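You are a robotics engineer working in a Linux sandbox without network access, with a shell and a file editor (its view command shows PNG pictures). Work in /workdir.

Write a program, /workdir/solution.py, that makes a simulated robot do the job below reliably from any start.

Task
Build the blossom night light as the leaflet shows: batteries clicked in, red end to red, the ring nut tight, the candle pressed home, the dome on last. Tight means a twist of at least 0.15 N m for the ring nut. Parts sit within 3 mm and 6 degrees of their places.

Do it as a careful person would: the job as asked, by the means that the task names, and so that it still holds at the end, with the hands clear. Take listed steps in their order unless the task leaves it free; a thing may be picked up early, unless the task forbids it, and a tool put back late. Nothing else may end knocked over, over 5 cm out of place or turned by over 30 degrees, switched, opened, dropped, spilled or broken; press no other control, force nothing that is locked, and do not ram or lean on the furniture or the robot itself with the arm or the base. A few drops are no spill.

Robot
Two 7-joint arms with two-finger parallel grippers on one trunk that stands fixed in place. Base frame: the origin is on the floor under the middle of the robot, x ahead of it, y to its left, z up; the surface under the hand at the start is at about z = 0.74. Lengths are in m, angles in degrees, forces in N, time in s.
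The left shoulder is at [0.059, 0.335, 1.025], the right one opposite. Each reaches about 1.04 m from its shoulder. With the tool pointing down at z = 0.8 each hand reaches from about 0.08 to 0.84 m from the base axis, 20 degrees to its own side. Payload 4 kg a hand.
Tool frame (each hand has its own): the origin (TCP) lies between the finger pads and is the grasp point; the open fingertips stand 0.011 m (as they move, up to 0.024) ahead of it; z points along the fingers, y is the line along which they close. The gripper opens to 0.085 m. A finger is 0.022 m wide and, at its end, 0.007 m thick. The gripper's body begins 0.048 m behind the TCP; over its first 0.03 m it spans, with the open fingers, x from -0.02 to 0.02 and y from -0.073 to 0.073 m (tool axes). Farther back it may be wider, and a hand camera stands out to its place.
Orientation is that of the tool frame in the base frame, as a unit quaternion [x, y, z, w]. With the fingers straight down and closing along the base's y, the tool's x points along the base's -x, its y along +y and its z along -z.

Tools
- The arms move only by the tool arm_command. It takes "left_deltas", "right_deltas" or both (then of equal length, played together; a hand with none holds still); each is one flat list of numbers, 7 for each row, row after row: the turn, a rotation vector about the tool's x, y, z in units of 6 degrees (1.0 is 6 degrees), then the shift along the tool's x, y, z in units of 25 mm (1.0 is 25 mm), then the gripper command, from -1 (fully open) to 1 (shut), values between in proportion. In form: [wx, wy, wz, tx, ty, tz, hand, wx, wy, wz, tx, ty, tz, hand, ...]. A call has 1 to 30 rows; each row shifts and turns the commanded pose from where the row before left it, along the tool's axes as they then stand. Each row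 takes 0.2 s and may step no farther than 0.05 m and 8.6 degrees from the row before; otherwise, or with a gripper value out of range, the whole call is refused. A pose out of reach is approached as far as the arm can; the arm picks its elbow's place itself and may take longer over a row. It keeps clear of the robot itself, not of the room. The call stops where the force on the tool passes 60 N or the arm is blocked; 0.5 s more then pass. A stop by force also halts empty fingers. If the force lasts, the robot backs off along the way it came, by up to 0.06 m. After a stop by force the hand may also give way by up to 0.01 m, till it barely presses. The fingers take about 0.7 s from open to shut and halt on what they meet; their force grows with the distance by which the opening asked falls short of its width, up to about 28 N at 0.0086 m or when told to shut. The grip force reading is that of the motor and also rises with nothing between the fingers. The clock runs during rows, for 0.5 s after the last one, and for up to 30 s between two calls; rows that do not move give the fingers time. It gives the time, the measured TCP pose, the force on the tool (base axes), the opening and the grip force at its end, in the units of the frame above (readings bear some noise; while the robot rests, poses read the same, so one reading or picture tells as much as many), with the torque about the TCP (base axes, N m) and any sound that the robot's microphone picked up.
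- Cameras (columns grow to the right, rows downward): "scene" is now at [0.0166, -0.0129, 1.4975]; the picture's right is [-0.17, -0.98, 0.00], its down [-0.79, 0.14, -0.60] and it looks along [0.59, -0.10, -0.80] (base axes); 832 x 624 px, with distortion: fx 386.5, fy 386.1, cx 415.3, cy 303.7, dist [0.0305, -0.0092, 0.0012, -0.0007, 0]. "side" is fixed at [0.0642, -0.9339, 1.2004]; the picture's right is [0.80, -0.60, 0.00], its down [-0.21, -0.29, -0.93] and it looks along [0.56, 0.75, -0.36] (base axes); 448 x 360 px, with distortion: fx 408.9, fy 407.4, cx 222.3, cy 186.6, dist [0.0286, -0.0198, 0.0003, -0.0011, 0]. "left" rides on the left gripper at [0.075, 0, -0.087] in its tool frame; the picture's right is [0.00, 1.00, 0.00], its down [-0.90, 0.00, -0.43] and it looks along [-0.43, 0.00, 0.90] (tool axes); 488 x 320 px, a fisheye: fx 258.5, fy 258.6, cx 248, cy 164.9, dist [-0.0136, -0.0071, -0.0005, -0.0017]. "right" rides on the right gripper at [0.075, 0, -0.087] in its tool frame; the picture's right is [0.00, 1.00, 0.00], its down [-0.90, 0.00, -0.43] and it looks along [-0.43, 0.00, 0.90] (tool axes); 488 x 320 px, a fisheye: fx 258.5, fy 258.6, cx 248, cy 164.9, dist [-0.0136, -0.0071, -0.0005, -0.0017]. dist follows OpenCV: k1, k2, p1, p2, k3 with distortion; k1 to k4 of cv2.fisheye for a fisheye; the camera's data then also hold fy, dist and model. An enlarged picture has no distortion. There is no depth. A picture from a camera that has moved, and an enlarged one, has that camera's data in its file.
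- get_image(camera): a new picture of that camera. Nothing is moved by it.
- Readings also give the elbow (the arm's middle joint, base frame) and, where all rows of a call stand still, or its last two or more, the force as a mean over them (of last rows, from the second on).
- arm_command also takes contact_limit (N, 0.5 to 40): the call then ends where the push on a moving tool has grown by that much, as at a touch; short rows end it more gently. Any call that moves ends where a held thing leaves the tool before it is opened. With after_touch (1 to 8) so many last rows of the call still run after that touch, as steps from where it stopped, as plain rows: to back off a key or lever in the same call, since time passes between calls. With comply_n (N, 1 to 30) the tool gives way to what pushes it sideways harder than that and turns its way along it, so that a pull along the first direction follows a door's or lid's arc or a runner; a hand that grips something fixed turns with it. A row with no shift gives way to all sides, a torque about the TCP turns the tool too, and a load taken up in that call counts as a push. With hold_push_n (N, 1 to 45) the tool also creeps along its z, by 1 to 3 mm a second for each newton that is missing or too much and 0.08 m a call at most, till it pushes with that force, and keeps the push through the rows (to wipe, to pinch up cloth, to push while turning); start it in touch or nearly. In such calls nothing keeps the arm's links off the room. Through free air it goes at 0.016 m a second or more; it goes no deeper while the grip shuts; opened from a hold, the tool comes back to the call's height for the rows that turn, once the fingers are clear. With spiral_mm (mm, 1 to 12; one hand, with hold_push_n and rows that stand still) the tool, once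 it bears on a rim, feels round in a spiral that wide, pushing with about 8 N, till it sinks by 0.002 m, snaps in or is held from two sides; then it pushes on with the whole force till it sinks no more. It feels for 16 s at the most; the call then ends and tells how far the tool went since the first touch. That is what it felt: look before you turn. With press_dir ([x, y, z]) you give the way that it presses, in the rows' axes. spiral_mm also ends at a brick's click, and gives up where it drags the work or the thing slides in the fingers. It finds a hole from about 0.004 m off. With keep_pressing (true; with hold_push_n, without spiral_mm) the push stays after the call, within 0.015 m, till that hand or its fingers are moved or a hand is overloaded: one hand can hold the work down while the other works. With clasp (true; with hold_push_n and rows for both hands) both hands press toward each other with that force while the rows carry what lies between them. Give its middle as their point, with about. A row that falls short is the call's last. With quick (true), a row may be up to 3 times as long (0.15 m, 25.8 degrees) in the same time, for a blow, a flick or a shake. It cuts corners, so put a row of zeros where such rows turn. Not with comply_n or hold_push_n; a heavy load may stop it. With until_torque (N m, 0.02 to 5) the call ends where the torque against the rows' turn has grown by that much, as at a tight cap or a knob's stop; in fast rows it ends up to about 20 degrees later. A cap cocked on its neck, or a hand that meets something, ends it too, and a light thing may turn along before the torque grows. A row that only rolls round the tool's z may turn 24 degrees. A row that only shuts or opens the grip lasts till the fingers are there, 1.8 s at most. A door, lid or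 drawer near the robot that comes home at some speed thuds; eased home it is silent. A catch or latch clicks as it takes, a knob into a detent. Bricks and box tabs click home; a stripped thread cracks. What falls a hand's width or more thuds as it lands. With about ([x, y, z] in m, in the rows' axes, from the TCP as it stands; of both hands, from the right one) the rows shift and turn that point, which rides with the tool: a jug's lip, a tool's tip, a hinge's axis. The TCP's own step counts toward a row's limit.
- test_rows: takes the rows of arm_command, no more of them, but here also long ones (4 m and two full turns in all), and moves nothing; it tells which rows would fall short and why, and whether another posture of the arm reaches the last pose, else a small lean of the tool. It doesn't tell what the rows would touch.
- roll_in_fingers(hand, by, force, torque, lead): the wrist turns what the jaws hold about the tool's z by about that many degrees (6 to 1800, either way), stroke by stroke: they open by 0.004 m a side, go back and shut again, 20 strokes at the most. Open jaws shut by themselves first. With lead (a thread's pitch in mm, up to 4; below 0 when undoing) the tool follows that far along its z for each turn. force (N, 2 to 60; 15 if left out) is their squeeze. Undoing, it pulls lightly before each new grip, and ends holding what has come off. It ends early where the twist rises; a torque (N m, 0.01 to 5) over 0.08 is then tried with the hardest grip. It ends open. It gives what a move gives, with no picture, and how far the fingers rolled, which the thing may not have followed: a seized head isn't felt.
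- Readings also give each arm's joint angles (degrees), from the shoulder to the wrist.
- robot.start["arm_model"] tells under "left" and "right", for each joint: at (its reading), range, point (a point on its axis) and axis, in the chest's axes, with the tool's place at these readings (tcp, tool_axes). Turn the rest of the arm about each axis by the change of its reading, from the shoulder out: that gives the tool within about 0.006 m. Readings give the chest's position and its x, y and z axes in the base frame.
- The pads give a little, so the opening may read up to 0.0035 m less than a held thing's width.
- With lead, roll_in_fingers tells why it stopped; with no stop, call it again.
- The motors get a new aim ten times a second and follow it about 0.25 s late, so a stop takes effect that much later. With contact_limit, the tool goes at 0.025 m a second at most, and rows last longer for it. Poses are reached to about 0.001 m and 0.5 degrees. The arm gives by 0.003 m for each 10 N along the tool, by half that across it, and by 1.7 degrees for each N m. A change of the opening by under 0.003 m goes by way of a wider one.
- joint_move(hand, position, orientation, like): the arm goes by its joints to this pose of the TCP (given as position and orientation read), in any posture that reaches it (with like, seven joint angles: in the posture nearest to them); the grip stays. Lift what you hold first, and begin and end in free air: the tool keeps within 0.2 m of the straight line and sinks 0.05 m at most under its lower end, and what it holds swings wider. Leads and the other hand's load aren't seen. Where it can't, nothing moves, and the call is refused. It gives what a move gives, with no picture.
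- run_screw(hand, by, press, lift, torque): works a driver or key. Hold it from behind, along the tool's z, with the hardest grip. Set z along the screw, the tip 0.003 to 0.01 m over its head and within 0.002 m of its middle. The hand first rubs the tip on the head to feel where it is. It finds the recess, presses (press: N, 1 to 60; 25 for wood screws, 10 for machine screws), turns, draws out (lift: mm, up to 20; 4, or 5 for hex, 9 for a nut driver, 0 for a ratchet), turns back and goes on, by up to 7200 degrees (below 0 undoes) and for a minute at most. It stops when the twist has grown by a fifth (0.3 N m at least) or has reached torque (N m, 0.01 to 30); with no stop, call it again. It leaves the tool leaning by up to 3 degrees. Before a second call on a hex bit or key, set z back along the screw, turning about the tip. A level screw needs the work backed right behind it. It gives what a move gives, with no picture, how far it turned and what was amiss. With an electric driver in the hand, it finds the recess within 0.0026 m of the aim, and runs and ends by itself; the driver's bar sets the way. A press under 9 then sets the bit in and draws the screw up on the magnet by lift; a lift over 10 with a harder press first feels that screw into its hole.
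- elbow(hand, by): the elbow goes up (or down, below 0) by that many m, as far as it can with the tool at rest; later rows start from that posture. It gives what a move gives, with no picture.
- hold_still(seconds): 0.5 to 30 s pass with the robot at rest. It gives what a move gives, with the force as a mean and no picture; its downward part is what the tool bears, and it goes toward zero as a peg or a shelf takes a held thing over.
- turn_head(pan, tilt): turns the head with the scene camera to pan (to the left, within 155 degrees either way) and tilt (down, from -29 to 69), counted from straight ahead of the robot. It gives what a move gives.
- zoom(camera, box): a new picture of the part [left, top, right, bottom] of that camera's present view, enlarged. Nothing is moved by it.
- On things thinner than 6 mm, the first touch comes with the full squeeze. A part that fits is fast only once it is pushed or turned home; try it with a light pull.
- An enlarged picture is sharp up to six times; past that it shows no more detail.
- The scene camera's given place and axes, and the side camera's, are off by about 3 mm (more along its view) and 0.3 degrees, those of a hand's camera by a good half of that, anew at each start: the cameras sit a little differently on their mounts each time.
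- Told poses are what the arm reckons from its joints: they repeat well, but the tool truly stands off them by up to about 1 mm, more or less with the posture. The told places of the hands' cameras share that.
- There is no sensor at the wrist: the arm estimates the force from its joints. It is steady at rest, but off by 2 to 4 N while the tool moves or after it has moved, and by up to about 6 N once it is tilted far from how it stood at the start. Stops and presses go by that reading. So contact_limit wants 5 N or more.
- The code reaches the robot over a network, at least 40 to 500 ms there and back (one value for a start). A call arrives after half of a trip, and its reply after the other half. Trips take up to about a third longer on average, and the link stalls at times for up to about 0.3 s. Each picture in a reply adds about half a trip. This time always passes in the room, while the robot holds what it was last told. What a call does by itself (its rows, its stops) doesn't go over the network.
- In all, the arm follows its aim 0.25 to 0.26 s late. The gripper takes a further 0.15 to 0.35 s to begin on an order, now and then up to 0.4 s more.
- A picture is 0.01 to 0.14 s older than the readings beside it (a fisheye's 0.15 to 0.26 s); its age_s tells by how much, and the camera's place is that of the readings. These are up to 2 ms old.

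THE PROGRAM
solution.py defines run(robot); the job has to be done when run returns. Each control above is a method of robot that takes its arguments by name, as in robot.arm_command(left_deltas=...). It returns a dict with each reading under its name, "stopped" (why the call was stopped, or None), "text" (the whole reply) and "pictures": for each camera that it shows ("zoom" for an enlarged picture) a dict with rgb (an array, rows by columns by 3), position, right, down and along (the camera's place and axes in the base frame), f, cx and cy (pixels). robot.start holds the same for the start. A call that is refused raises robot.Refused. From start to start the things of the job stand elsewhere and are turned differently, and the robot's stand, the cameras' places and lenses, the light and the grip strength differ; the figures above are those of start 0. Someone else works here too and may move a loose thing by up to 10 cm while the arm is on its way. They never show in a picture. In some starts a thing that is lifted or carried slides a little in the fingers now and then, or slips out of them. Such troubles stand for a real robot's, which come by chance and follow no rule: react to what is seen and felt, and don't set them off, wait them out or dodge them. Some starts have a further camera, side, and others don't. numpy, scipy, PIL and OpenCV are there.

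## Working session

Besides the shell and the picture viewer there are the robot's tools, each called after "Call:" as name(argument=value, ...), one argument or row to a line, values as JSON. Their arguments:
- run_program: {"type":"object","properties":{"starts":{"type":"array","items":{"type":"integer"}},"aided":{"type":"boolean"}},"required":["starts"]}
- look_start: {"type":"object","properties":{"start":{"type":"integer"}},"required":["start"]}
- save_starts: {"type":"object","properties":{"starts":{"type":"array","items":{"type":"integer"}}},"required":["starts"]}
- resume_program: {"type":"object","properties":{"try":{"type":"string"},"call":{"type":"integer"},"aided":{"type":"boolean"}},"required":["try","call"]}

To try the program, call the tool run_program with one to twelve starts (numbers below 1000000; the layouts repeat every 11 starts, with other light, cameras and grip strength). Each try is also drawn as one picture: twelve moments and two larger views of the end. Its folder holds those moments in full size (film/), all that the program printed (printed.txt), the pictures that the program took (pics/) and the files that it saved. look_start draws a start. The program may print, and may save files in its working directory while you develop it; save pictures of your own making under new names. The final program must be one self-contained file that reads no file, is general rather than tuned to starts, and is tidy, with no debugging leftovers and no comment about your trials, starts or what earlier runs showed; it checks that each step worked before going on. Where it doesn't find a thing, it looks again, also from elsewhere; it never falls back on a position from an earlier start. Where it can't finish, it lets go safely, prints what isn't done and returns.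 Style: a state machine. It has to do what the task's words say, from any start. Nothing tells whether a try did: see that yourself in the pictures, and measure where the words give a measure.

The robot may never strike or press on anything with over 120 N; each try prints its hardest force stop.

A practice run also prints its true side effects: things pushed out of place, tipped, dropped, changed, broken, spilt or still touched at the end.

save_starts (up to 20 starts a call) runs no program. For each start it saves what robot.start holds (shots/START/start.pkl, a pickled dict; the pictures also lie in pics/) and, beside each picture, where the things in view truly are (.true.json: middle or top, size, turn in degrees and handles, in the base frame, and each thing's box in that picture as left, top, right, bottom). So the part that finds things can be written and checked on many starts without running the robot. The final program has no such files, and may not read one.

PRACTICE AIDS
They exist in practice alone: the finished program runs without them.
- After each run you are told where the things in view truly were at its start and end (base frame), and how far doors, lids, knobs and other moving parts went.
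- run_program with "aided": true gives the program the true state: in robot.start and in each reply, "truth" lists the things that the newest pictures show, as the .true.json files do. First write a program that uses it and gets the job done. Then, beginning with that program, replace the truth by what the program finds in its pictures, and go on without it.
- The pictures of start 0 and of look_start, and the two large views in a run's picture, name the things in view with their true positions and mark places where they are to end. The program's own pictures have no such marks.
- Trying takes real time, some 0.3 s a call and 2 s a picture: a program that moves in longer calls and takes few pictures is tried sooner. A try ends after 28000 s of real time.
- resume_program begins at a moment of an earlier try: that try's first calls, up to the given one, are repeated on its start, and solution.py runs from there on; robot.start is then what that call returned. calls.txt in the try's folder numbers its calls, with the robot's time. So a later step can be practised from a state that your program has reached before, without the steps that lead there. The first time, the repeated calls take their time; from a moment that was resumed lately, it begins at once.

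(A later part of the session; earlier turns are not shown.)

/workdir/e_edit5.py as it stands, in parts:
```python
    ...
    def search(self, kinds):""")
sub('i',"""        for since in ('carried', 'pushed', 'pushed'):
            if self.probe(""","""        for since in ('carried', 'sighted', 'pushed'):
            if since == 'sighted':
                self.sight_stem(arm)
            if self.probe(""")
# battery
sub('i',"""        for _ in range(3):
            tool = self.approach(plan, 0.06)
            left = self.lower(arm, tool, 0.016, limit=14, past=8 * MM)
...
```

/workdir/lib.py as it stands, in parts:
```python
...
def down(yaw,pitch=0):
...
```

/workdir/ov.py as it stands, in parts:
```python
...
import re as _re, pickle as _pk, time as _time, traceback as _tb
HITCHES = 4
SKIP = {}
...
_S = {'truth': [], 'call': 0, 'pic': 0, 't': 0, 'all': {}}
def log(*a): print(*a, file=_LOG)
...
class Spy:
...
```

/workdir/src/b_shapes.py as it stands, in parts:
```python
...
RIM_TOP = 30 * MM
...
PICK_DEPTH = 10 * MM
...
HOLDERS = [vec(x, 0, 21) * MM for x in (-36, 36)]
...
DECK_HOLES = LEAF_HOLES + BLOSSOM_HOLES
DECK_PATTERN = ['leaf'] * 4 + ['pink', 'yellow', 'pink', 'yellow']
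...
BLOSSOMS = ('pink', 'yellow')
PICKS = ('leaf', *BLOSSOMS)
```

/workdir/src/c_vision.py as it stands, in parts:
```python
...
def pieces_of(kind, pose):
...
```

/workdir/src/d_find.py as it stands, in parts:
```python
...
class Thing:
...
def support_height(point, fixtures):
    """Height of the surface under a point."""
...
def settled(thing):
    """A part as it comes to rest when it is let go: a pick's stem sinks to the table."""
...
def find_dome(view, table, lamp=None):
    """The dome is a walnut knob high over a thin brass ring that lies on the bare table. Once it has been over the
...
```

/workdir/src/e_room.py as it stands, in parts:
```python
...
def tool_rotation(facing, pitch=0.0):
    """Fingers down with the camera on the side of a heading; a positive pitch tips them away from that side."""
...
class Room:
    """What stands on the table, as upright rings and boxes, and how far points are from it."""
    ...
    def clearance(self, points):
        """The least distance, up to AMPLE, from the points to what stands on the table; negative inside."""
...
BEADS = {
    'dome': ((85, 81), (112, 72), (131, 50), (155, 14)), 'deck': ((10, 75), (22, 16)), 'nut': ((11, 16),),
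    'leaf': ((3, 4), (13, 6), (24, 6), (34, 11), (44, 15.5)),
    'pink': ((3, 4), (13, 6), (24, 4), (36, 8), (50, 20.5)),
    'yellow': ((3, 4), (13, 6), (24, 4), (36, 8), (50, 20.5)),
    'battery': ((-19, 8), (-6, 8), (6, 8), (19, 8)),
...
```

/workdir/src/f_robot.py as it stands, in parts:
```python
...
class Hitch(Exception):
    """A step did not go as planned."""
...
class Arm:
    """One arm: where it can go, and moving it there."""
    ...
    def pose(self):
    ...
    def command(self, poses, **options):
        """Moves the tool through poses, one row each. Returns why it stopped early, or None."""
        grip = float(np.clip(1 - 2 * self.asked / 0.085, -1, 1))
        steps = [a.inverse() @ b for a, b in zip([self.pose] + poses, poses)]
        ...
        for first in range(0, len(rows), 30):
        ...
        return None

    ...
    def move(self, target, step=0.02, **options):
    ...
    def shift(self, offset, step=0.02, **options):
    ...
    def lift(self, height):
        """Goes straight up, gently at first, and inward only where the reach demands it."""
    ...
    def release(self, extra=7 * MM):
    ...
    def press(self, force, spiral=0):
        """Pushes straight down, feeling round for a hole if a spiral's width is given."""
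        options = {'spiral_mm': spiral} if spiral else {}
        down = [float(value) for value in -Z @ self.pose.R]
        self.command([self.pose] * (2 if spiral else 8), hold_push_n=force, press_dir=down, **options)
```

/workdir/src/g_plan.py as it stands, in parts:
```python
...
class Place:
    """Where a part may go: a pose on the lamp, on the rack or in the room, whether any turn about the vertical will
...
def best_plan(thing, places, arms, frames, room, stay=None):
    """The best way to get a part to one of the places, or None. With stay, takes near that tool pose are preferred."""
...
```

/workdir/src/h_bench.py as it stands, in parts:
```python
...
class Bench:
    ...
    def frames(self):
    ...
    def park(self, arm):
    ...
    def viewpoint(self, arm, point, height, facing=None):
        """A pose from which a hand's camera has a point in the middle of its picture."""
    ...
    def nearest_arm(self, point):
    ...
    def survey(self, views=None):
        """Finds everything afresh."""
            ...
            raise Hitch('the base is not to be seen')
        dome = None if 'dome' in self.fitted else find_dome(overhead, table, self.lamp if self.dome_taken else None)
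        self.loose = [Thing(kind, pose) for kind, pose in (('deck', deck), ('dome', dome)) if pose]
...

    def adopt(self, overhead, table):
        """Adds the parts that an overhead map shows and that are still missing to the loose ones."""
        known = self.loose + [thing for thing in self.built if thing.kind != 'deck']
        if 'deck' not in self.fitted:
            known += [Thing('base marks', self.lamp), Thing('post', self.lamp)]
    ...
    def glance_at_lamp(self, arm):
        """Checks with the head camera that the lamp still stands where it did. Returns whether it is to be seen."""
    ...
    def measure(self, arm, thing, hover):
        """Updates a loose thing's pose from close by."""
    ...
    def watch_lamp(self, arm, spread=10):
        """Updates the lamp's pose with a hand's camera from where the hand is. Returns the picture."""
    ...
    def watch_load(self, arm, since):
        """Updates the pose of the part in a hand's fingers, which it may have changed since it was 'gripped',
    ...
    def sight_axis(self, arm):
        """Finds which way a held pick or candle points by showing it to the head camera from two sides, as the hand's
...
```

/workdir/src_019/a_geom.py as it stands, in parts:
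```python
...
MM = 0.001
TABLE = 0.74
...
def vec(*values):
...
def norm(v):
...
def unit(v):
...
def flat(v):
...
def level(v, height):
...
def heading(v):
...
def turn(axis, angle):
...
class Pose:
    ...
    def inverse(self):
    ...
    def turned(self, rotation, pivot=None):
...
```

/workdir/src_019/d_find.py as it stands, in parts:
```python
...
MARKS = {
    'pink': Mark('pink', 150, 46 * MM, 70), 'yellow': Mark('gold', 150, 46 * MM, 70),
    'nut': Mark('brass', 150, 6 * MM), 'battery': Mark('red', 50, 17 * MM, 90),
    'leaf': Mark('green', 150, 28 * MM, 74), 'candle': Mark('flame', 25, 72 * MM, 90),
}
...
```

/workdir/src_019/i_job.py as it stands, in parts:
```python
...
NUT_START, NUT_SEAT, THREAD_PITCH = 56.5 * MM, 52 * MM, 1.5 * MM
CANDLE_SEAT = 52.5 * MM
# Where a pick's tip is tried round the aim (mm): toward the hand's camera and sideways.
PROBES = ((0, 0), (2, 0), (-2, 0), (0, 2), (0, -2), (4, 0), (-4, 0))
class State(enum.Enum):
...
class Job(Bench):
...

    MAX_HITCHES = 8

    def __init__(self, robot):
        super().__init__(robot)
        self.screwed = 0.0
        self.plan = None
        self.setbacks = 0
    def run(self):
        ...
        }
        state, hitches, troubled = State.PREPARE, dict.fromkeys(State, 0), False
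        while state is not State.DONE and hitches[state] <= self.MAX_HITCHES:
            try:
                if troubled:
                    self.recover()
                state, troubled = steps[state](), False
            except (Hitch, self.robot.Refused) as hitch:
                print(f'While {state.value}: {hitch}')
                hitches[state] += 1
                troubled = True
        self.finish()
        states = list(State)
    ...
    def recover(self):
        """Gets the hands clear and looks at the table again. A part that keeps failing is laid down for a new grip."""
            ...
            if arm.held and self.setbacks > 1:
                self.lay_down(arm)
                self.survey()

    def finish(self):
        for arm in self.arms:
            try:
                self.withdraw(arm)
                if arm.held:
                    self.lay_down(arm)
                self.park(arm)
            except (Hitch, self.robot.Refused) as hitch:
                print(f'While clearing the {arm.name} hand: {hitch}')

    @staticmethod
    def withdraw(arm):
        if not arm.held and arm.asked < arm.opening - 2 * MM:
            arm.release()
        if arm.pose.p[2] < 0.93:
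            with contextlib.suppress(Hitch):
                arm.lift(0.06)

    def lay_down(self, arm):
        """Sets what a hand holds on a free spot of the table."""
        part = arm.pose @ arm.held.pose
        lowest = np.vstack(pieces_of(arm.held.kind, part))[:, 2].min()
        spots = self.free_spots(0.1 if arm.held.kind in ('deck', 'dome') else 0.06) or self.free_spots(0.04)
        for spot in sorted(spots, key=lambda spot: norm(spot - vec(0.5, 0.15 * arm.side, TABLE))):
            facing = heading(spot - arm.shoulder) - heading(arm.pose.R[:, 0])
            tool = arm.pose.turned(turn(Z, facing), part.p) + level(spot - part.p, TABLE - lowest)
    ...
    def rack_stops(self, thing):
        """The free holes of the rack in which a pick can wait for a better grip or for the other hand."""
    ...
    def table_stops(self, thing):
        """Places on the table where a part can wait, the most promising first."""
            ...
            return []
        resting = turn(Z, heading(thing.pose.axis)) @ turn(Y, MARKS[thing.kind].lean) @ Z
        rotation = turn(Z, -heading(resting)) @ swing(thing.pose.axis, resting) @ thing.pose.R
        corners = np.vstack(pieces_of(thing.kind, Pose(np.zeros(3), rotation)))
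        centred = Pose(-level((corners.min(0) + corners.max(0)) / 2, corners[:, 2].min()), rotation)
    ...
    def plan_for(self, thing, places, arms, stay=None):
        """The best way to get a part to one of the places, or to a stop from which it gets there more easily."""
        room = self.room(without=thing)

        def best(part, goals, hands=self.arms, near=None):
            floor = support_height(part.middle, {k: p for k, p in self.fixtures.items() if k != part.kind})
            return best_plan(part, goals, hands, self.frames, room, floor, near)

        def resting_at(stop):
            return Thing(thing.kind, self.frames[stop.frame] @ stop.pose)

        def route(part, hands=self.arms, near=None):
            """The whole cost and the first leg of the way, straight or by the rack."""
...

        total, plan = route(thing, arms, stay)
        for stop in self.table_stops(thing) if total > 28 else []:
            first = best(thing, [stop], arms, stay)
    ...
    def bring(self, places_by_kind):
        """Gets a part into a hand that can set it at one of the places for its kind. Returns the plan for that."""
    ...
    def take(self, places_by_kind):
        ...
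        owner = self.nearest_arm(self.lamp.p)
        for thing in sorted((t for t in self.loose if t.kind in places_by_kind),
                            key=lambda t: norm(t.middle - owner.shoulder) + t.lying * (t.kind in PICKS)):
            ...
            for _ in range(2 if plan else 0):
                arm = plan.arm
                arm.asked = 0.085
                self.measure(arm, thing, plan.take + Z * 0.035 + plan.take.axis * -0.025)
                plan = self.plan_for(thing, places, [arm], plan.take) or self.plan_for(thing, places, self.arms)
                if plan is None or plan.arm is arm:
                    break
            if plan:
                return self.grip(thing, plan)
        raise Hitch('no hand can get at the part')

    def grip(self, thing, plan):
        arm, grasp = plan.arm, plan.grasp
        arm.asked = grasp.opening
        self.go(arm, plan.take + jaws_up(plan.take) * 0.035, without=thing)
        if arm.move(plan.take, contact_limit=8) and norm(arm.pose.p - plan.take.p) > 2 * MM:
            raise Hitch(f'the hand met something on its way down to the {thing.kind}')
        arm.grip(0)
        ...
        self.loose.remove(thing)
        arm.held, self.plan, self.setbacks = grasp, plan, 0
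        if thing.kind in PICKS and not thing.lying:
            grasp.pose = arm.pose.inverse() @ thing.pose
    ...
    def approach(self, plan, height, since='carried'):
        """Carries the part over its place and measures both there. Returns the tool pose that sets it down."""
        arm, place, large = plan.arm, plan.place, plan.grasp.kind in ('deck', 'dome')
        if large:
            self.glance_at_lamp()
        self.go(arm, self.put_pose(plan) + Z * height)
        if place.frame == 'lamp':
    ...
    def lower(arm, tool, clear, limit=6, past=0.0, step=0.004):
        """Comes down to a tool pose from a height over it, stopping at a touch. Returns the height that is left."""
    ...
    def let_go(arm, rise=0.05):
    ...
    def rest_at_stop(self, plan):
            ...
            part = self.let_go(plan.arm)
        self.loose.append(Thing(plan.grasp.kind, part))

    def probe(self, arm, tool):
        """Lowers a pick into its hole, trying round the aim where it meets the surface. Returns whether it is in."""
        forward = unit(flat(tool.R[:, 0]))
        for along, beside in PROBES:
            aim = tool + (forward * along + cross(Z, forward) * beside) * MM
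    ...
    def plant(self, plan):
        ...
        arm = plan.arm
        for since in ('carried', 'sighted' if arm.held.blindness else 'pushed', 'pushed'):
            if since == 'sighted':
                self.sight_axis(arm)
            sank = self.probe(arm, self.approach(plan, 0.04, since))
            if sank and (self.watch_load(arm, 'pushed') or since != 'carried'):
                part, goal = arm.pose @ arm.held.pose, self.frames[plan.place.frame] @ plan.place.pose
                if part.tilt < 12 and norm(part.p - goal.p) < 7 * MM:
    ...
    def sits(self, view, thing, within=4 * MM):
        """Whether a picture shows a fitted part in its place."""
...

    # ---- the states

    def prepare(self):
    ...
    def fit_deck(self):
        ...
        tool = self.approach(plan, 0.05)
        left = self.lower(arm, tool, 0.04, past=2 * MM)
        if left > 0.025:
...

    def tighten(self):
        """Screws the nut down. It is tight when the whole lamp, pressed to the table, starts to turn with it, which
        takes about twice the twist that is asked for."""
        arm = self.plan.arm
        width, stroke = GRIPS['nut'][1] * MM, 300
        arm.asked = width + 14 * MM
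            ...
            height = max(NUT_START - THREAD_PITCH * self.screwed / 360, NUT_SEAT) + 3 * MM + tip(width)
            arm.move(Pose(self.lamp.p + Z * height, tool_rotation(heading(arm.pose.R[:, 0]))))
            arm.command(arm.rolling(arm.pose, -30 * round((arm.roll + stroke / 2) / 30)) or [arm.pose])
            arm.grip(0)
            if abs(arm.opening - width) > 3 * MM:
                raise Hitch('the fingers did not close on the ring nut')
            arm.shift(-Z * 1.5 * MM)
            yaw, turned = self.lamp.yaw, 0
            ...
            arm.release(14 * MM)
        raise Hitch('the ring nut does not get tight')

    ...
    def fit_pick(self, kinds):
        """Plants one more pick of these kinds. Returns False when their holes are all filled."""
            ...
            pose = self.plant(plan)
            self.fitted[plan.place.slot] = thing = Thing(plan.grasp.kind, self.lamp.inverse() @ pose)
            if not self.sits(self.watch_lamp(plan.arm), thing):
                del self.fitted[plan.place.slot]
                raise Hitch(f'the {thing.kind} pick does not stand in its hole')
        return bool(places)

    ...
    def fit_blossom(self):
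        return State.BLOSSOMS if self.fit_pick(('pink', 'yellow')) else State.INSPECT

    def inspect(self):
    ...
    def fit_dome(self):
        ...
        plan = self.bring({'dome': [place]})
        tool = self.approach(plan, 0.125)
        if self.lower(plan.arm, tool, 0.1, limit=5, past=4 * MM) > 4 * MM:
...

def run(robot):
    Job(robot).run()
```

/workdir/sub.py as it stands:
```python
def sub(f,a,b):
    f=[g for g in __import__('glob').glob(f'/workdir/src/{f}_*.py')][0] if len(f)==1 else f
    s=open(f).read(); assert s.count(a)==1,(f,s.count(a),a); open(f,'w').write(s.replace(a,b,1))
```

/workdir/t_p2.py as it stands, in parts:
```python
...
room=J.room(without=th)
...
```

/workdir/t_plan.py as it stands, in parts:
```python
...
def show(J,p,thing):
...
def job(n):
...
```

```bash
cd /workdir && cat > e_edit11.py <<'E'
from sub import sub
import re
s=open('/workdir/src/i_job.py').read()
def between(a,b,new):
    global s
    i=s.index(a); j=s.index(b,i); s=s[:i]+new+s[j:]
def rep(a,b):
    global s
    assert s.count(a)==1,(s.count(a),a); s=s.replace(a,b)
sub('h','''        known = self.loose + [thing for thing in self.built if thing.kind != 'deck']
''','''        known = [thing for thing in self.loose + self.built if thing.kind != 'deck']
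''')
rep('''# Where a pick's tip is tried round the aim (mm): toward the hand's camera and sideways.''',
    '''# Where a pick or the dome is tried round the aim (mm): toward the hand's camera and sideways.''')
rep('''                self.lay_down(arm)
                self.survey()

''','''                self.lay_down(arm)
                self.survey()
        if not any(arm.held for arm in self.arms):
            self.clear_lamp()

    def clear_lamp(self):
        """Takes parts that have fallen onto the lamp off it, after the picks that stand in the way of that."""
        for thing in [t for t in self.loose if t.lying and norm(flat(t.middle - self.lamp.p)) < 0.08]:
            arm = self.nearest_arm(thing.middle)
            arm.asked = 0.085
            self.measure(arm, thing, self.viewpoint(arm, thing.middle, 0.1, heading(thing.middle - arm.shoulder)))
            while not self.fetch(thing, self.table_stops(thing)):
                self.unplant_near(thing)
            self.rest_at_stop(self.plan)

    def unplant_near(self, fallen):
        """Moves the planted pick that is nearest to a fallen part to the rack."""
        planted = {slot: Thing(t.kind, self.lamp @ t.pose) for slot, t in self.fitted.items() if t.kind in PICKS}
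        for slot in sorted(planted, key=lambda slot: norm(flat(planted[slot].middle - fallen.middle)))[:3]:
            home = self.fitted.pop(slot)
            self.loose.append(planted[slot])
            if self.fetch(planted[slot], self.rack_stops(planted[slot])):
                return self.rest_at_stop(self.plan)
            self.fitted[slot] = home
            self.loose.pop()
        raise Hitch(f'no hand can get at the {fallen.kind} on the lamp')

''')
rep('''        lowest = np.vstack(pieces_of(arm.held.kind, part))[:, 2].min()
''','''        lowest = Thing(arm.held.kind, part).lowest
''')
between('''        resting = turn(Z, heading(thing.pose.axis))''','''        corners = np.vstack(pieces_of(thing.kind, Pose(np.zeros(3), rotation)))''',
'''        rotation = turn(Y, 95 if thing.inverted else MARKS[thing.kind].lean)
''')
between('''        room = self.room(without=thing)

        def best''','''        def route(''','''        room = self.room(without=thing)

        def best(part, goals, hands=self.arms, near=None):
            return best_plan(part, goals, hands, self.frames, room, near)

        def resting_at(stop):
            return settled(Thing(thing.kind, self.frames[stop.frame] @ stop.pose))

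''')
rep('''        total, plan = route(thing, arms, stay)
''','''        if not places or places[0].frame != 'lamp':
            return best(thing, places, arms, stay) if places else None
        total, plan = route(thing, arms, stay)
''')
between('''        for thing in sorted((t for t in self.loose if t.kind in places_by_kind),''','''    def grip(self, thing, plan):''',
'''        things = sorted((thing for thing in self.loose if thing.kind in places_by_kind),
                        key=lambda t: norm(t.middle - owner.shoulder) + t.lying * (t.kind in PICKS))
        if not any(self.fetch(thing, places_by_kind[thing.kind]) for thing in things):
            raise Hitch('no hand can get at the part')

    def fetch(self, thing, places):
        """Measures a part and grips it for its way to one of the places. Returns False where there is no such way."""
        plan = self.plan_for(thing, places, self.arms)
        for _ in range(2 if plan else 0):
            arm = plan.arm
            arm.asked = 0.085
            self.measure(arm, thing, plan.take + Z * 0.035 + plan.take.axis * -0.025)
            plan = self.plan_for(thing, places, [arm], plan.take) or self.plan_for(thing, places, self.arms)
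            if plan is None or plan.arm is arm:
                break
        if plan:
            self.grip(thing, plan)
        return plan is not None

''')
rep('''        arm.held, self.plan, self.setbacks = grasp, plan, 0
''','''        arm.held, grasp.closed, self.plan, self.setbacks = grasp, arm.opening, plan, 0
        self.dome_taken |= thing.kind == 'dome'
''')
rep('''        if large:
            self.glance_at_lamp()
''','''        if large and not self.glance_at_lamp(arm):
            self.park(arm)
            self.glance_at_lamp(arm)
''')
rep('''        self.loose.append(Thing(plan.grasp.kind, part))
''','''        self.loose.append(settled(Thing(plan.grasp.kind, part)))
''')
rep('''    def probe(self, arm, tool):
        """Lowers a pick into its hole, trying round the aim where it meets the surface. Returns whether it is in."""
        forward = unit(flat(tool.R[:, 0]))
        for along, beside in PROBES:''','''    def probe(self, arm, tool, probes=PROBES):
        """Lowers a pick into its hole or the dome round the deck, trying round the aim where it meets the surface.
        Returns whether it went down."""
        forward = unit(flat(tool.R[:, 0]))
        for along, beside in probes:''')
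rep('''        for since in ('carried', 'sighted' if arm.held.blindness else 'pushed', 'pushed'):
            if since == 'sighted':
                self.sight_axis(arm)
            sank = self.probe(arm, self.approach(plan, 0.04, since))
            if sank and (self.watch_load(arm, 'pushed') or since != 'carried'):
''','''        for since in ('carried', 'pushed', 'pushed'):
            tool = self.approach(plan, 0.04) if since == 'carried' else None
            if arm.held.blindness and (tool is None or arm.load_has_slid):
                self.sight_axis(arm)
                tool = self.approach(plan, 0.04, 'sighted')
            sank = self.probe(arm, tool or self.approach(plan, 0.04, since))
            if sank and (self.watch_load(arm, 'pushed') or since != 'carried'):
''')
rep('''    # ---- the states
''','''    @contextlib.contextmanager
    def on_trial(self, slot, thing):
        """Counts a part as fitted unless the checks that follow find otherwise."""
        self.fitted[slot] = thing
        try:
            yield
        except Hitch:
            del self.fitted[slot]
            raise

    # ---- the states
''')
between('''        left = self.lower(arm, tool, 0.04, past=2 * MM)''','''    def tighten(self):''','''        if self.lower(arm, tool, 0.04, past=6 * MM) > 0.025:
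            arm.press(10, spiral=4)
        for angle in (3, -6, 9, -12):
            if 2.5 * MM < arm.pose.p[2] - tool.p[2] < 0.025:
                arm.shift(Z * 5 * MM)
                arm.move(arm.pose.turned(turn(Z, angle), self.lamp.p))
                arm.shift(Z * (tool.p[2] - 6 * MM - arm.pose.p[2]), 0.004, contact_limit=6)
        if not -4 * MM < arm.pose.p[2] - tool.p[2] < 2.5 * MM:
            raise Hitch('the deck does not come to rest on the base')
        self.let_go(arm, 0.08)
        with self.on_trial('deck', Thing('deck', place.pose)):
            self.watch_lamp(arm)
        return State.NUT

    def fit_nut(self):
        plan = self.bring({'nut': [Place('lamp', Pose(Z * NUT_START), True, 1)]})
        arm = plan.arm
        tool = self.approach(plan, 0.04)
        if self.lower(arm, tool, 0.013, past=MM) > 4 * MM:
            arm.press(10, spiral=3)
        if arm.pose.p[2] - tool.p[2] > 4 * MM:
            raise Hitch('the ring nut does not go over the post')
        arm.release(14 * MM)
        self.fitted['nut'], self.screwed = Thing('nut', Pose(Z * NUT_SEAT)), 0.0
        return State.TIGHTEN

''')
rep('''        arm = self.plan.arm
        width, stroke''','''        if 'nut' not in self.fitted:
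            return State.NUT
        arm = self.plan.arm
        width, stroke''')
rep('''            if abs(arm.opening - width) > 3 * MM:
                raise''','''            if abs(arm.opening - width) > 3 * MM:
                del self.fitted['nut']
                raise''')
rep('''            self.fitted[plan.place.slot] = thing = Thing(plan.grasp.kind, self.lamp.inverse() @ pose)
            if not self.sits(self.watch_lamp(plan.arm), thing):
                del self.fitted[plan.place.slot]
                raise Hitch(f'the {thing.kind} pick does not stand in its hole')
''','''            thing = Thing(plan.grasp.kind, self.lamp.inverse() @ pose)
            with self.on_trial(plan.place.slot, thing):
                if not self.sits(self.watch_lamp(plan.arm), thing):
                    raise Hitch(f'the {thing.kind} pick does not stand in its hole')
''')
rep('''        return State.BLOSSOMS if self.fit_pick(('pink', 'yellow')) else State.INSPECT
''','''        return State.BLOSSOMS if self.fit_pick(('leaf',)) or self.fit_pick(BLOSSOMS) else State.INSPECT
''')
between('''        tool = self.approach(plan, 0.125)''','''def run(robot):''','''        arm = plan.arm
        tool = self.approach(plan, 0.125)
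        if self.lower(arm, tool + Z * 0.02, 0.085, limit=5) > 3 * MM or not self.probe(arm, tool, PROBES[:5]):
            arm.lift(0.125)
            raise Hitch('the dome does not go down')
        dome = Thing('dome', self.let_go(arm, 0.06))
        self.loose.append(dome)
        arm.asked = 0.085
        self.measure(arm, dome, arm.pose)
        self.watch_lamp(arm, 0)
        if norm(dome.pose.p - self.lamp(place.pose.p)) > 6 * MM or dome.pose.tilt > 6:
            raise Hitch('the dome does not sit on the base')
        return State.DONE


''')
open('/workdir/src/i_job.py','w').write(s)
sub('h',"dome = None if 'dome' in self.fitted else find_dome(","dome = find_dome(")
E
python3 e_edit11.py && python3 build.py ov.py && cat t_plan.py t_p2.py lay.py
```

```text
from cases import *
from t_sur2 import old
class Fake:
    class Refused(Exception): pass
    def __init__(s,n): s.start=pickle.load(open(f'shots/{n}/start.pkl','rb'))
def views(n):
    if n in (1,6): return [c.view for c in cases(f'015_start{n}') if 'overview' in c.why or '_ovw' in c.why][6:12]
    return old(n)[0]
def show(J,p,thing):
    if p is None: return 'NONE '+thing.kind+str(thing.pose.p)
    put=J.frames[p.place.frame]@p.put
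    return '%s%s(%.2f,%.2f) %s c%.1f t%d->%s t%d'%(thing.kind[:4],'~' if thing.lying and thing.kind!='battery' else '',*thing.pose.p[:2],p.arm.name[0],p.cost,between(p.take.axis,-Z)+.5,p.place.frame[:2],between(put.axis,-Z)+.5)
def job(n):
    J=Job(Fake(n)); fn=f'/tmp/sur{n}.pkl'
    if not os.path.exists(fn):
        J.survey(views(n)); P=lambda p:(p.p,p.R)
        pickle.dump((P(J.lamp),{k:P(p) for k,p in J.boards.items()},[(t.kind,P(t.pose)) for t in J.loose],P(J.bare[0].pose),J.bare[0].focal,J.bare[0].centre,J.bare[1]),open(fn,'wb'))
    l,b,lo,vp,f,c,d=pickle.load(open(fn,'rb'))
    J.lamp=Pose(*l); J.boards={k:Pose(*p) for k,p in b.items()}; J.loose=[Thing(k,Pose(*p)) for k,p in lo]; J.bare=View(np.zeros(d.shape+(3,),np.float32),Pose(*vp),f,c),d
    return J
def simulate(J,limit=1.5):
    out=[]
    def do(pbk):
        owner=J.nearest_arm(J.lamp.p)
        for k in range(5):
            ts=sorted((t for t in J.loose if t.kind in pbk),key=lambda t: norm(t.middle-owner.shoulder)+t.lying*(t.kind in PICKS))
            if not ts: return
            t0=time.time()
            for thing in ts:
                p=J.plan_for(thing,pbk[thing.kind],J.arms)
                if p: break
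                out.append(show(J,p,thing))
            if p and (p.cost>limit or p.place.frame!='lamp' or k): out.append(show(J,p,thing)+(' %.0fs'%(time.time()-t0) if time.time()-t0>3 else ''))
            J.loose.remove(thing)
            if p is None: return None,thing
            if p.place.frame=='lamp': J.fitted[p.place.slot or thing.kind]=Thing(thing.kind,p.place.pose); return p,thing
            J.loose.append(Thing(thing.kind,J.frames[p.place.frame]@p.place.pose))
        out.append('LOOP')
    class Stop(Exception): pass
    def bring(pbk): do(pbk); raise Stop
    J.bring=bring
    for f in [J.fit_battery]*2+[J.fit_deck,J.fit_nut,J.fit_candle]+[J.fit_leaf]*4+[J.fit_blossom]*4+[J.fit_dome]:
        try: f()
        except Stop: pass
    return out
if __name__=='__main__':
  for n in [int(a) for a in sys.argv[1:]]:
    J=job(n); print(n,'lamp',fv(J.lamp.p[:2],1,2),' | '.join(simulate(J,4.3)))
from t_plan import *
import t_plan
run,call,n=sys.argv[1],int(sys.argv[2]),int(sys.argv[3])
c=[c for c in cases(run) if c.call>=call][0]; b=c.bench()
J=job(n); J.lamp,J.boards,J.fitted,J.loose=b.lamp,b.boards,b.fitted,b.loose
print([(t.kind,fv(t.pose.p)) for t in J.loose], J.lamp.yaw, list(J.fitted))
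th=[t for t in J.loose if t.kind==sys.argv[4]][0]
places=[Place('lamp', Pose(h + Z * (RIM_TOP - PICK_DEPTH)), True, 17, slot=('pick', i)) for i,(h,k) in enumerate(zip(DECK_HOLES,DECK_PATTERN)) if k==th.kind and ('pick',i) not in J.fitted]
room=J.room(without=th)
for hole in J.rack_stops(th):
    p=best_plan(th,[hole],J.arms,J.frames,room,TABLE)
    q=best_plan(Thing(th.kind,J.frames['rack']@hole.pose),places,J.arms,J.frames,room,TABLE+RACK_TOP)
    print(fv(J.frames['rack'](hole.pose.p)),show(J,p,th),'||',show(J,q,th))
hole=J.rack_stops(th)[1]; t2=Thing(th.kind,J.frames['rack']@hole.pose)
things=[Thing(k,p) for k,p in J.boards.items()]+[Thing('base',J.lamp)]+[t for t in J.built if t.kind!='battery']
rooms=[(t.kind,Room([t])) for t in things]
res=[]
for pitch in (0,8,-8,16,-16,24,-24):
  seen=set()
  for cost,tool,g in grasps(t2,pitch,TABLE+RACK_TOP):
    key=tuple(np.round(g.pose.p,3))
    if key in seen: continue
    seen.add(key); places[0].lean=30
    for put in put_poses(places[0],J.lamp,g):
      for arm in J.arms:
        if arm.comfort(put) is None or arm.comfort(put+Z*.035) is None: continue
        cl=[(round(min(r.hand_clearance(put,o) for o in (g.width,g.width+.005))*1000,1),k) for k,r in rooms]
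        res.append((min(cl)[0],sorted(cl)[:2],pitch,round(g.point[2]*1000),arm.name,round(heading(put.R[:,0]))))
for r in sorted(res,reverse=True)[:10]: print(r)
import json,glob
import numpy as np
def layout(n):
    T={}
    for f in glob.glob(f'shots/{n}/pics/*.true.json')+glob.glob(f'shots/{n+11}/pics/*.true.json'):
        t=json.load(open(f)); t=t if isinstance(t,list) else t['things']
        for x in t: T[(x['name'],tuple(x['centre']))]=x
    for f in glob.glob(f'runs/010_start{n}/truth.json'):
        for x in json.load(open(f)): T[(x['name'],tuple(x['centre']))]=x
    return sorted(T.values(),key=lambda x:x['name'])
if __name__=='__main__':
    for n in range(11):
        print(n,' | '.join('%s %.3f %.3f %.3f y%d%s'%(x['name'].replace(' pick','').replace('electric ','').replace('lamp ','')[:6],*x['centre'],x['yaw'],' t%d'%x['tilt'] if x['tilt'] else '') for x in layout(n)))
```

```bash
cd /workdir && python3 - <<'E'
from sub import sub
sub('i','''                del self.fitted['nut']
                raise''','''                if not self.screwed:
                    del self.fitted['nut']
                raise''')
sub('i','''            arm.move(Pose(self.lamp.p + Z * height, tool_rotation(heading(arm.pose.R[:, 0]))))
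''','''            over = Pose(self.lamp.p + Z * height, tool_rotation(heading(arm.pose.R[:, 0])))
            arm.move(over, contact_limit=10 if arm.pose.p[2] > over.p[2] + 5 * MM else None)
''')
sub('i','''        raise Hitch('the ring nut does not get tight')''','''        self.screwed = 720
        raise Hitch('the ring nut does not get tight')''')
sub('f','''        grip = float(np.clip(''','''        options = {name: value for name, value in options.items() if value}
        grip = float(np.clip(''')
sub('f','''        options = {'spiral_mm': spiral} if spiral else {}
        down = [float(value) for value in -Z @ self.pose.R]
        self.command([self.pose] * (2 if spiral else 8), hold_push_n=force, press_dir=down, **options)
''','''        down = [float(value) for value in -Z @ self.pose.R]
        self.command([self.pose] * (2 if spiral else 8), hold_push_n=force, press_dir=down, spiral_mm=spiral)
''')
sub('t_plan.py',"for f in [J.fit_battery]*2+[J.fit_deck,J.fit_nut,J.fit_candle]+[J.fit_leaf]*4","for f in [J.fit_battery]*2+[J.fit_deck,J.fit_nut,J.fit_candle]+[J.fit_leaf]*4")
sub('t_plan.py',"J.loose.append(Thing(thing.kind,J.frames[p.place.frame]@p.place.pose))","J.loose.append(settled(Thing(thing.kind,J.frames[p.place.frame]@p.place.pose)))")
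E
export OMP_NUM_THREADS=1; (time python3 t_plan.py 0 1 2 3 4 5) 2>&1 | cut -c1-600 & python3 t_plan.py 6 7 8 9 10 | cut -c1-600; wait
```

```text
6 lamp [0.62 -0.09] batt(0.54,0.04) r c4.4 t0->la t12 | pink(0.84,0.17) l c5.2 t16->la t16 | pink(0.77,0.30) l c6.8 t8->ra t8 | pink(0.67,0.05) r c3.7 t8->la t8
7 lamp [0.58 -0.19] batt(0.80,0.09) l c4.9 t12->la t10 | batt(0.85,0.07) l c18.3 t40->ro t40 | batt(0.39,-0.08) r c2.9 t0->la t12 | yell(0.68,0.19) l c4.6 t16->la t16
8 lamp [0.63 -0.11] nut(0.82,0.16) l c2.3 t16->ro t16 | nut(0.45,-0.02) r c0.4 t0->la t0 | pink(0.76,0.23) l c6.9 t8->ra t8 | pink(0.67,0.04) r c3.6 t8->la t8
9 lamp [0.70 -0.14] batt(0.58,0.09) r c6.5 t8->la t14 | batt(0.61,0.25) l c1.5 t0->ro t0 | batt(0.39,0.01) r c5.9 t18->la t17 | leaf(0.83,0.13) l c8.8 t24->la t24 | leaf(0.79,0.19) l c7.3 t8->ra t8 | leaf(0.67,-0.00) r c0.8 t0->la t0 | yell(0.60,0.33) r c7.6 t24->la t24 | pink(0.93,0.20) l c10.1 t32->la t32
10 lamp [0.60 -0.13] batt(0.89,0.23) l c7.4 t32->ro t0 | batt(0.42,-0.02) r c2.9 t0->la t12 | leaf~(0.71,0.25) l c0.6 t0->ro t0 | leaf~(0.44,-0.02) r c12.6 t32->la t42
0 lamp [0.64 -0.21] batt(0.45,-0.07) l c4.4 t8->la t14 | nut(0.73,0.10) l c0.3 t0->ro t0 | nut(0.39,-0.02) r c0.3 t0->la t0 | pink(0.63,0.25) r c6.0 t24->la t24 | yell~(0.72,-0.02) l c8.5 t8->ro t8 4s | yell~(0.42,-0.02) l c11.8 t32->la t38 3s
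1 lamp [0.58 -0.04] pink(0.82,0.23) l c7.1 t16->la t16
2 lamp [0.58 -0.19] pink(0.59,0.24) r c4.7 t16->la t16 | yell~(0.59,0.03) r c15.8 t48->la t22 4s
3 lamp [0.65 -0.21] batt(0.79,-0.01) l c6.0 t18->la t17 | batt(0.63,0.23) r c7.3 t18->la t17 | nut(0.56,0.20) l c0.2 t0->ro t0 | nut(0.45,0.01) r c0.3 t0->la t0 | leaf(0.83,0.05) l c5.5 t24->la t24 | leaf(0.75,0.23) l c6.4 t8->ra t8 | leaf(0.66,-0.07) r c0.8 t0->la t0 | pink(0.68,0.21) r c6.4 t24->la t24
4 lamp [0.57 -0.20] batt(0.84,0.04) l c10.5 t40->ro t0 | batt(0.36,-0.05) r c3.0 t0->la t12 | pink(0.75,0.12) r c6.3 t24->la t24
5 lamp [0.58 -0.10] batt(0.84,0.30) l c4.7 t12->la t10 | pink(0.55,0.33) r c6.7 t24->la t24 | yell~(0.66,0.26) l c7.5 t17->ro t0 3s | yell~(0.45,-0.02) r c12.1 t32->la t38

real	1m4.763s
user	1m4.080s
sys	0m0.191s
```

```bash
cd /workdir && cat > t_fall.py <<'E'
from t_plan import *
"""t_fall.py mode n seed"""
mode,N=sys.argv[1],int(sys.argv[2]); rng=np.random.default_rng(int(sys.argv[3]))
def setup(n,planted):
    J=job(n); J.fitted={('battery',0):Thing('battery',Pose(HOLDERS[0],turn(X,-90)))}
    if mode=='well': J.loose=[t for t in J.loose if t.kind!='battery']; return J
    J.fitted.update(deck=Thing('deck',Pose(Z*RIM_TOP)),nut=Thing('nut',Pose(Z*NUT_SEAT)))
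    gone=['deck','nut','battery','battery']
    if mode!='candle': J.fitted['candle']=Thing('candle',Pose(Z*CANDLE_SEAT))
    gone.append('candle')
    for i in planted: J.fitted[('pick',i)]=Thing(DECK_PATTERN[i],Pose(DECK_HOLES[i]+Z*(RIM_TOP-PICK_DEPTH))); gone.append(DECK_PATTERN[i])
    for k in gone:
        t=[t for t in J.loose if t.kind==k]
        if t: J.loose.remove(t[0])
    return J
def rest(kind,xy,head,tilt,floor):
    R=turn(Z,head)@turn(Y,tilt); t=Thing(kind,Pose(np.zeros(3),R)); return Thing(kind,Pose(level(xy-t.middle,floor-t.lowest),R))
def free(J,t):
    a=[(t.pose(Z*h*MM),r*MM) for h,r in BEADS[t.kind]]
    pts=np.vstack(pieces_of(t.kind,t.pose))
    for o in J.built+J.loose:
        if o.kind in ('deck',) or o.kind not in BEADS or (o.kind=='battery' and mode!='well'): continue
        if o.kind=='dome':
            if np.linalg.norm((pts-o.pose.p)[:,:2],axis=1).min()<.081: return False
            continue
        for h,r in BEADS[o.kind]:
            loc=o.pose.inverse()(pts)
            if np.any((np.hypot(loc[:,0],loc[:,1])<r*MM)&(abs(loc[:,2]-h*MM+4*MM)<8*MM)): return False
    rr=np.linalg.norm((pts-J.lamp.p)[:,:2],axis=1)
    if mode=='well': return rr.min()>.01 and rr.max()<.061
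    if mode=='deck': return rr.min()>.016 and norm(flat(t.pose.p-J.lamp.p))<.085
    return rr.min()>.09 and Room([Thing(k,p) for k,p in J.boards.items()]).clearance(pts)>-.001
ok=0
for it in range(N):
    n=rng.integers(11); k=rng.integers(8) if mode!='inv' else rng.integers(4,8)
    if mode=='candle': k=0
    order=list(rng.permutation(4))+list(4+rng.permutation(4)); J=setup(n,order[:k]); kind={'candle':'candle','well':'battery'}.get(mode,DECK_PATTERN[order[k]])
    t=[t for t in J.loose if t.kind==kind]
    if t: J.loose.remove(t[0])
    while True:
        if mode=='deck': xy=J.lamp(DECK_HOLES[order[k]])+vec(*rng.normal(0,.02,2),0); floor=TABLE+.04
        elif mode=='well': xy=J.lamp.p+vec(*rng.normal(0,.04,2),0); floor=TABLE+.018
        else:
            xy=vec(rng.uniform(.3,.85),rng.uniform(-.35,.4),0); floor=support_height(xy,J.fixtures)
        t=rest(kind,xy,rng.uniform(0,360),180 if mode=='inv' else MARKS[kind].lean,floor)
        if (mode!='deck' or norm(flat(t.middle-J.lamp.p))<.073) and free(J,t): break
    J.loose.append(t); t0=time.time(); out=[]
    if mode in('deck','well'):
        for _ in range(4):
            p=J.plan_for(t,J.table_stops(t),J.arms)
            if p: out.append(show(J,p,t)+' w%.0f'%(p.grasp.width*1000)); break
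            pl={s:Thing(x.kind,J.lamp@x.pose) for s,x in J.fitted.items() if x.kind in PICKS}
            for s in sorted(pl,key=lambda s:norm(flat(pl[s].middle-t.middle)))[:3]:
                h=J.fitted.pop(s); J.loose.append(pl[s]); q=J.plan_for(pl[s],J.rack_stops(pl[s]),J.arms)
                if q: pl[s].pose=J.frames['rack']@q.place.pose; out.append('UN '+h.kind+' c%.0f'%q.cost); break
                J.fitted[s]=h; J.loose.pop()
            else: out.append('STUCK'); break
        out.append('r%.0f'%(norm(flat(t.middle-J.lamp.p))*1000))
    else:
        places=[Place('lamp', Pose(h + Z * (RIM_TOP - PICK_DEPTH)), True, 45, slot=('pick', i)) for i,(h,kk) in enumerate(zip(DECK_HOLES,DECK_PATTERN)) if kk==kind and ('pick',i) not in J.fitted] or [Place('lamp', Pose(Z * CANDLE_SEAT), True, 48)]
        for _ in range(5):
            p=J.plan_for(t,places,J.arms); out.append(show(J,p,t) if p is None or not out or p.cost>20 else p.place.frame[:2]+'%.0f'%p.cost)
            if p is None or p.place.frame=='lamp': break
            J.loose.remove(t); t=settled(Thing(kind,J.frames[p.place.frame]@p.place.pose)); J.loose.append(t)
    print(n,k,' | '.join(out),'%.0fs'%(time.time()-t0),flush=True)
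E
export OMP_NUM_THREADS=1; timeout 550 python3 t_fall.py deck 25 1 > /tmp/a.txt & (timeout 300 python3 t_fall.py inv 12 1; timeout 200 python3 t_fall.py well 8 1) > /tmp/b.txt; wait; cat /tmp/a.txt /tmp/b.txt
```

```text
5 4 pink~(0.62,-0.09) r c7.8 t17->ro t0 w40 | r52 1s
3 6 UN yellow c10 | pink~(0.68,-0.27) r c2.1 t0->ro t0 w40 | r72 2s
3 7 UN yellow c10 | pink~(0.65,-0.18) r c4.7 t11->ro t8 w40 | r37 2s
5 6 UN leaf c30 | yell~(0.53,-0.11) r c1.1 t8->ro t8 w40 | r58 2s
0 5 yell~(0.64,-0.23) r c2.4 t0->ro t0 w40 | r66 0s
9 0 leaf~(0.75,-0.18) r c9.8 t8->ro t8 w12 | r53 0s
7 6 yell~(0.53,-0.25) r c11.9 t16->ro t16 w12 | r38 1s
6 3 leaf~(0.68,-0.07) r c1.1 t0->ro t0 w29 | r71 0s
2 2 leaf~(0.59,-0.16) r c1.7 t0->ro t0 w29 | r62 0s
9 2 leaf~(0.71,-0.07) r c9.2 t0->ro t0 w12 | r40 0s
6 3 leaf~(0.56,-0.06) l c9.7 t8->ro t8 w12 | r66 0s
4 0 leaf~(0.60,-0.13) r c9.2 t0->ro t0 w12 | r51 0s
3 7 pink~(0.69,-0.21) r c27.1 t8->ro t0 w40 | r64 1s
5 6 pink~(0.52,-0.05) r c9.3 t0->ro t0 w12 | r54 1s
4 5 yell~(0.56,-0.27) r c31.3 t26->ro t24 w40 | r41 1s
4 7 pink~(0.55,-0.19) l c2.1 t0->ro t0 w40 | r63 0s
10 6 pink~(0.67,-0.15) r c30.1 t19->ro t8 w40 | r45 1s
6 1 leaf~(0.67,-0.11) l c4.6 t16->ro t16 w29 | r50 0s
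4 1 leaf~(0.59,-0.22) r c1.2 t0->ro t0 w29 | r46 0s
7 6 UN leaf c37 | UN leaf c7 | pink~(0.56,-0.20) l c0.5 t0->ro t0 w40 | r47 3s
6 0 leaf~(0.59,-0.08) l c1.1 t0->ro t0 w29 | r42 0s
1 1 leaf~(0.62,-0.11) r c3.7 t9->ro t0 w29 | r65 0s
9 7 pink~(0.67,-0.14) r c26.9 t8->ro t0 w40 | r61 1s
5 5 pink~(0.57,-0.14) r c3.1 t0->ro t0 w40 | r56 0s
7 2 leaf~(0.60,-0.20) r c1.2 t0->ro t0 w29 | r35 0s
5 6 yell~(0.60,-0.33) r c15.7 t48->ro t37 | la11 12s
3 7 pink~(0.41,-0.15) l c14.8 t48->ro t37 | la12 10s
3 4 yell~(0.70,0.06) l c14.9 t48->ro t37 | la11 9s
7 4 yell~(0.64,0.23) r c14.7 t40->ro t45 | la12 14s
8 7 pink~(0.65,0.29) r c15.3 t48->ro t37 | la11 15s
0 7 pink~(0.68,0.24) r c14.8 t48->ro t37 | la11 13s
6 7 pink~(0.77,0.31) l c15.2 t48->ro t37 | la12 13s
6 5 yell~(0.46,-0.19) l c15.3 t48->ro t37 | la11 9s
9 7 yell~(0.79,-0.03) l c14.9 t40->ro t45 | la11 7s
9 4 pink~(0.79,0.15) r c15.0 t40->ro t45 | la11 8s
7 7 pink~(0.75,-0.23) r c14.9 t40->ro t45 | la12 8s
8 5 yell~(0.30,-0.15) l c15.7 t48->ro t37 | la11 11s
5 4 batt(0.60,-0.11) r c6.8 t16->ro t16 w14 | r37 0s
3 0 batt(0.65,-0.23) r c4.8 t0->ro t0 w50 | r35 0s
4 7 batt(0.57,-0.17) r c1.0 t0->ro t0 w14 | r18 0s
8 1 batt(0.67,-0.11) r c29.9 t24->ro t25 w14 | r51 0s
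4 6 batt(0.58,-0.21) r c3.3 t0->ro t0 w50 | r29 0s
6 3 batt(0.64,-0.09) r c3.6 t0->ro t0 w50 | r26 0s
4 6 batt(0.57,-0.23) r c3.5 t0->ro t0 w14 | r27 0s
4 5 batt(0.60,-0.21) r c3.1 t12->ro t8 w14 | r40 0s
```

```bash
cd /workdir && cat build.py && python3 - <<'E'
from sub import sub
sub('i','''        state, hitches, troubled = State.PREPARE, dict.fromkeys(State, 0), False
        while state is not State.DONE and hitches[state] <= self.MAX_HITCHES:
            try:
                if troubled:
                    self.recover()
                state, troubled = steps[state](), False
            except (Hitch, self.robot.Refused) as hitch:
                print(f'While {state.value}: {hitch}')
                hitches[state] += 1
                troubled = True
''','''        state, hitches, troubled, most_fitted = State.PREPARE, 0, False, 0
        while state is not State.DONE and hitches <= self.MAX_HITCHES:
            try:
                if troubled:
                    self.recover()
                state, troubled = steps[state](), False
            except self.troubles as trouble:
                print(f'While {state.value}: {trouble}')
                hitches, troubled = hitches + 1, True
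            if len(self.fitted) > most_fitted:
                hitches, most_fitted = 0, len(self.fitted)
''')
sub('i','''    MAX_HITCHES = 8
''','''    MAX_HITCHES = 8  # in a row, with no further part fitted
''')
sub('i','''        self.screwed = 0.0
        self.plan = None''','''        self.troubles = (Hitch, robot.Refused, ValueError, cv2.error)
        self.screwed = 0.0
        self.plan = None''')
sub('i','''            except (Hitch, self.robot.Refused) as hitch:
                print(f'While clearing the {arm.name} hand: {hitch}')''','''            except self.troubles as trouble:
                print(f'While clearing the {arm.name} hand: {trouble}')''')
sub('ov.py',"HITCHES = 4","HITCHES = 6")
E
cat > inj.py <<'E'

# ---- fault injection (practice only)
_I = {}
_getattr = Spy.__getattr__
def _spy(s, name):
    f = _getattr(s, name)
    def call(**k):
        j = _S['job']; key = next((x for x in k if x.endswith('deltas')), None)
        arm = key and j.arms[key.startswith('right')]
        stack = [x.name for x in _tb.extract_stack()]
        if arm and arm.held and 'travel' in stack and 'approach' in stack and 'park' not in stack and len(k[key]) > 35:
            kind = 'blossom' if arm.held.kind in BLOSSOMS else arm.held.kind
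            n, p = _I['drops'].get(kind, (0, 0))
            if n and _I['rng'].random() < p:
                _I['drops'][kind] = (n - 1, p)
                rows = np.array(k[key]).reshape(-1, 7)[:26]
                at = len(rows) if _I['rng'].random() < .4 else _I['rng'].integers(2, len(rows))
                rows = np.vstack([rows[:at + 3], np.zeros((4, 7))]); rows[:, 6] = 1
                rows[at:, 6] = max(-1, 1 - 2 * (arm.opening + .012) / .085)
                log(f'INJECT {kind} row {at} of {len(k[key]) // 7}')
                k[key] = [float(x) for x in rows.ravel()]
                r = dict(f(**k)); r['text'] += ' left the tool'; arm.asked = r[arm.name + '_opening']
                return r
        return f(**k)
    return call
Spy.__getattr__ = _spy
Arm.load_has_slid = property(lambda self: abs(self.opening - self.held.closed) > 0.4 * MM or self.held.blindness > 0)
_run = run
def run(robot):
    seed = int(sum(abs(x) for x in list(robot.start['left_position']) + list(robot.start['right_position'])) * 1e4) + int(robot.start['pictures']['scene']['rgb'].sum() % 1000)
    _I['rng'] = np.random.default_rng(seed)
    if _I['rng'].random() < EARLY:
        log('scenario early'); _I['drops'] = {'battery': (2, .6), 'deck': (2, .9), 'nut': (1, .9), 'candle': (1, 1)}
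        SKIP.update(tighten='CANDLE', fit_leaf='DOME'); _I['drops']['dome'] = (1, 1)
    else:
        log('scenario late'); _I['drops'] = {'leaf': (2, .4), 'blossom': (3, .5)}
        SKIP.update(fit_battery='DECK', tighten='CANDLE')
    _run(robot)
EARLY = .45
E
export OMP_NUM_THREADS=1; timeout 400 python3 t_fall.py table 22 1 > /tmp/a.txt & timeout 400 python3 t_fall.py candle 14 1 > /tmp/b.txt; wait; cat /tmp/a.txt /tmp/b.txt
```

```text
import glob,sys
def source(dev=None):
    s=''.join(open(f).read() for f in sorted(glob.glob('/workdir/src/[a-y]_*.py')))
    return s+(open(dev).read() if dev else '')
if __name__=='__main__':
    open('/workdir/solution.py','w').write(source(sys.argv[1] if len(sys.argv)>1 else None))
5 4 pink~(0.57,0.25) l c7.7 t17->ro t0 | la11 8s
3 5 pink~(0.50,0.20) l c21.7 t28->ra t46 | la3 4s
5 0 leaf~(0.45,0.19) l c1.1 t0->ro t0 | la12 3s
5 3 leaf~(0.43,-0.22) r c12.9 t32->la t42 1s
5 3 leaf~(0.61,0.33) l c19.8 t24->ra t50 | la1 1s
8 5 pink~(0.70,-0.20) r c0.4 t0->ro t0 | la12 6s
0 5 yell~(0.38,-0.25) r c10.5 t32->la t38 2s
7 6 pink~(0.31,0.18) l c11.5 t32->la t38 2s
4 6 pink~(0.28,0.18) r c11.0 t40->la t30 2s
8 7 pink~(0.31,0.23) l c10.6 t32->la t38 3s
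1 3 leaf~(0.52,-0.37) l c11.7 t32->la t42 1s
6 3 leaf~(0.66,0.24) l c13.9 t33->la t42 1s
7 7 pink~(0.44,-0.34) r c12.0 t40->la t30 2s
2 7 pink~(0.63,0.32) r c10.7 t40->la t30 3s
4 4 yell~(0.43,-0.18) r c11.7 t32->la t38 3s
1 5 pink~(0.54,-0.22) l c13.2 t33->la t38 5s
8 7 pink~(0.55,-0.23) r c13.2 t32->la t38 5s
5 3 leaf~(0.72,-0.23) l c11.8 t32->la t42 1s
10 1 leaf~(0.69,0.02) l c13.6 t32->la t42 2s
6 1 leaf~(0.28,0.02) r c11.7 t32->la t42 2s
10 6 yell~(0.66,0.29) l c7.0 t0->ro t0 | la11 10s
2 3 leaf~(0.60,-0.03) r c13.6 t32->la t42 1s
5 0 cand~(0.60,-0.26) r c0.4 t0->ro t0 | la17 2s
3 0 cand~(0.41,-0.08) l c5.3 t18->ro t0 | la19 1s
3 0 cand~(0.71,-0.02) l c18.2 t48->la t42 0s
7 0 cand~(0.70,0.28) l c2.6 t12->ro t8 | la19 1s
8 0 cand~(0.71,0.33) l c18.2 t48->la t42 0s
0 0 cand~(0.65,0.17) l c3.5 t12->ro t8 | la17 1s
6 0 NONE candle[0.8446 0.2948 0.7505] 1s
6 0 cand~(0.50,-0.13) l c18.1 t49->la t42 0s
9 0 cand~(0.25,0.19) r c16.4 t48->la t42 0s
10 0 cand~(0.30,0.21) l c16.8 t48->la t42 0s
1 0 cand~(0.52,-0.42) l c17.7 t49->la t42 0s
6 0 cand~(0.69,0.20) l c29.6 t20->ro t8 | ro0 | la18 1s
7 0 cand~(0.44,-0.37) r c0.3 t0->ro t0 | la19 1s
2 0 cand~(0.60,0.13) r c18.4 t48->la t42 0s
```

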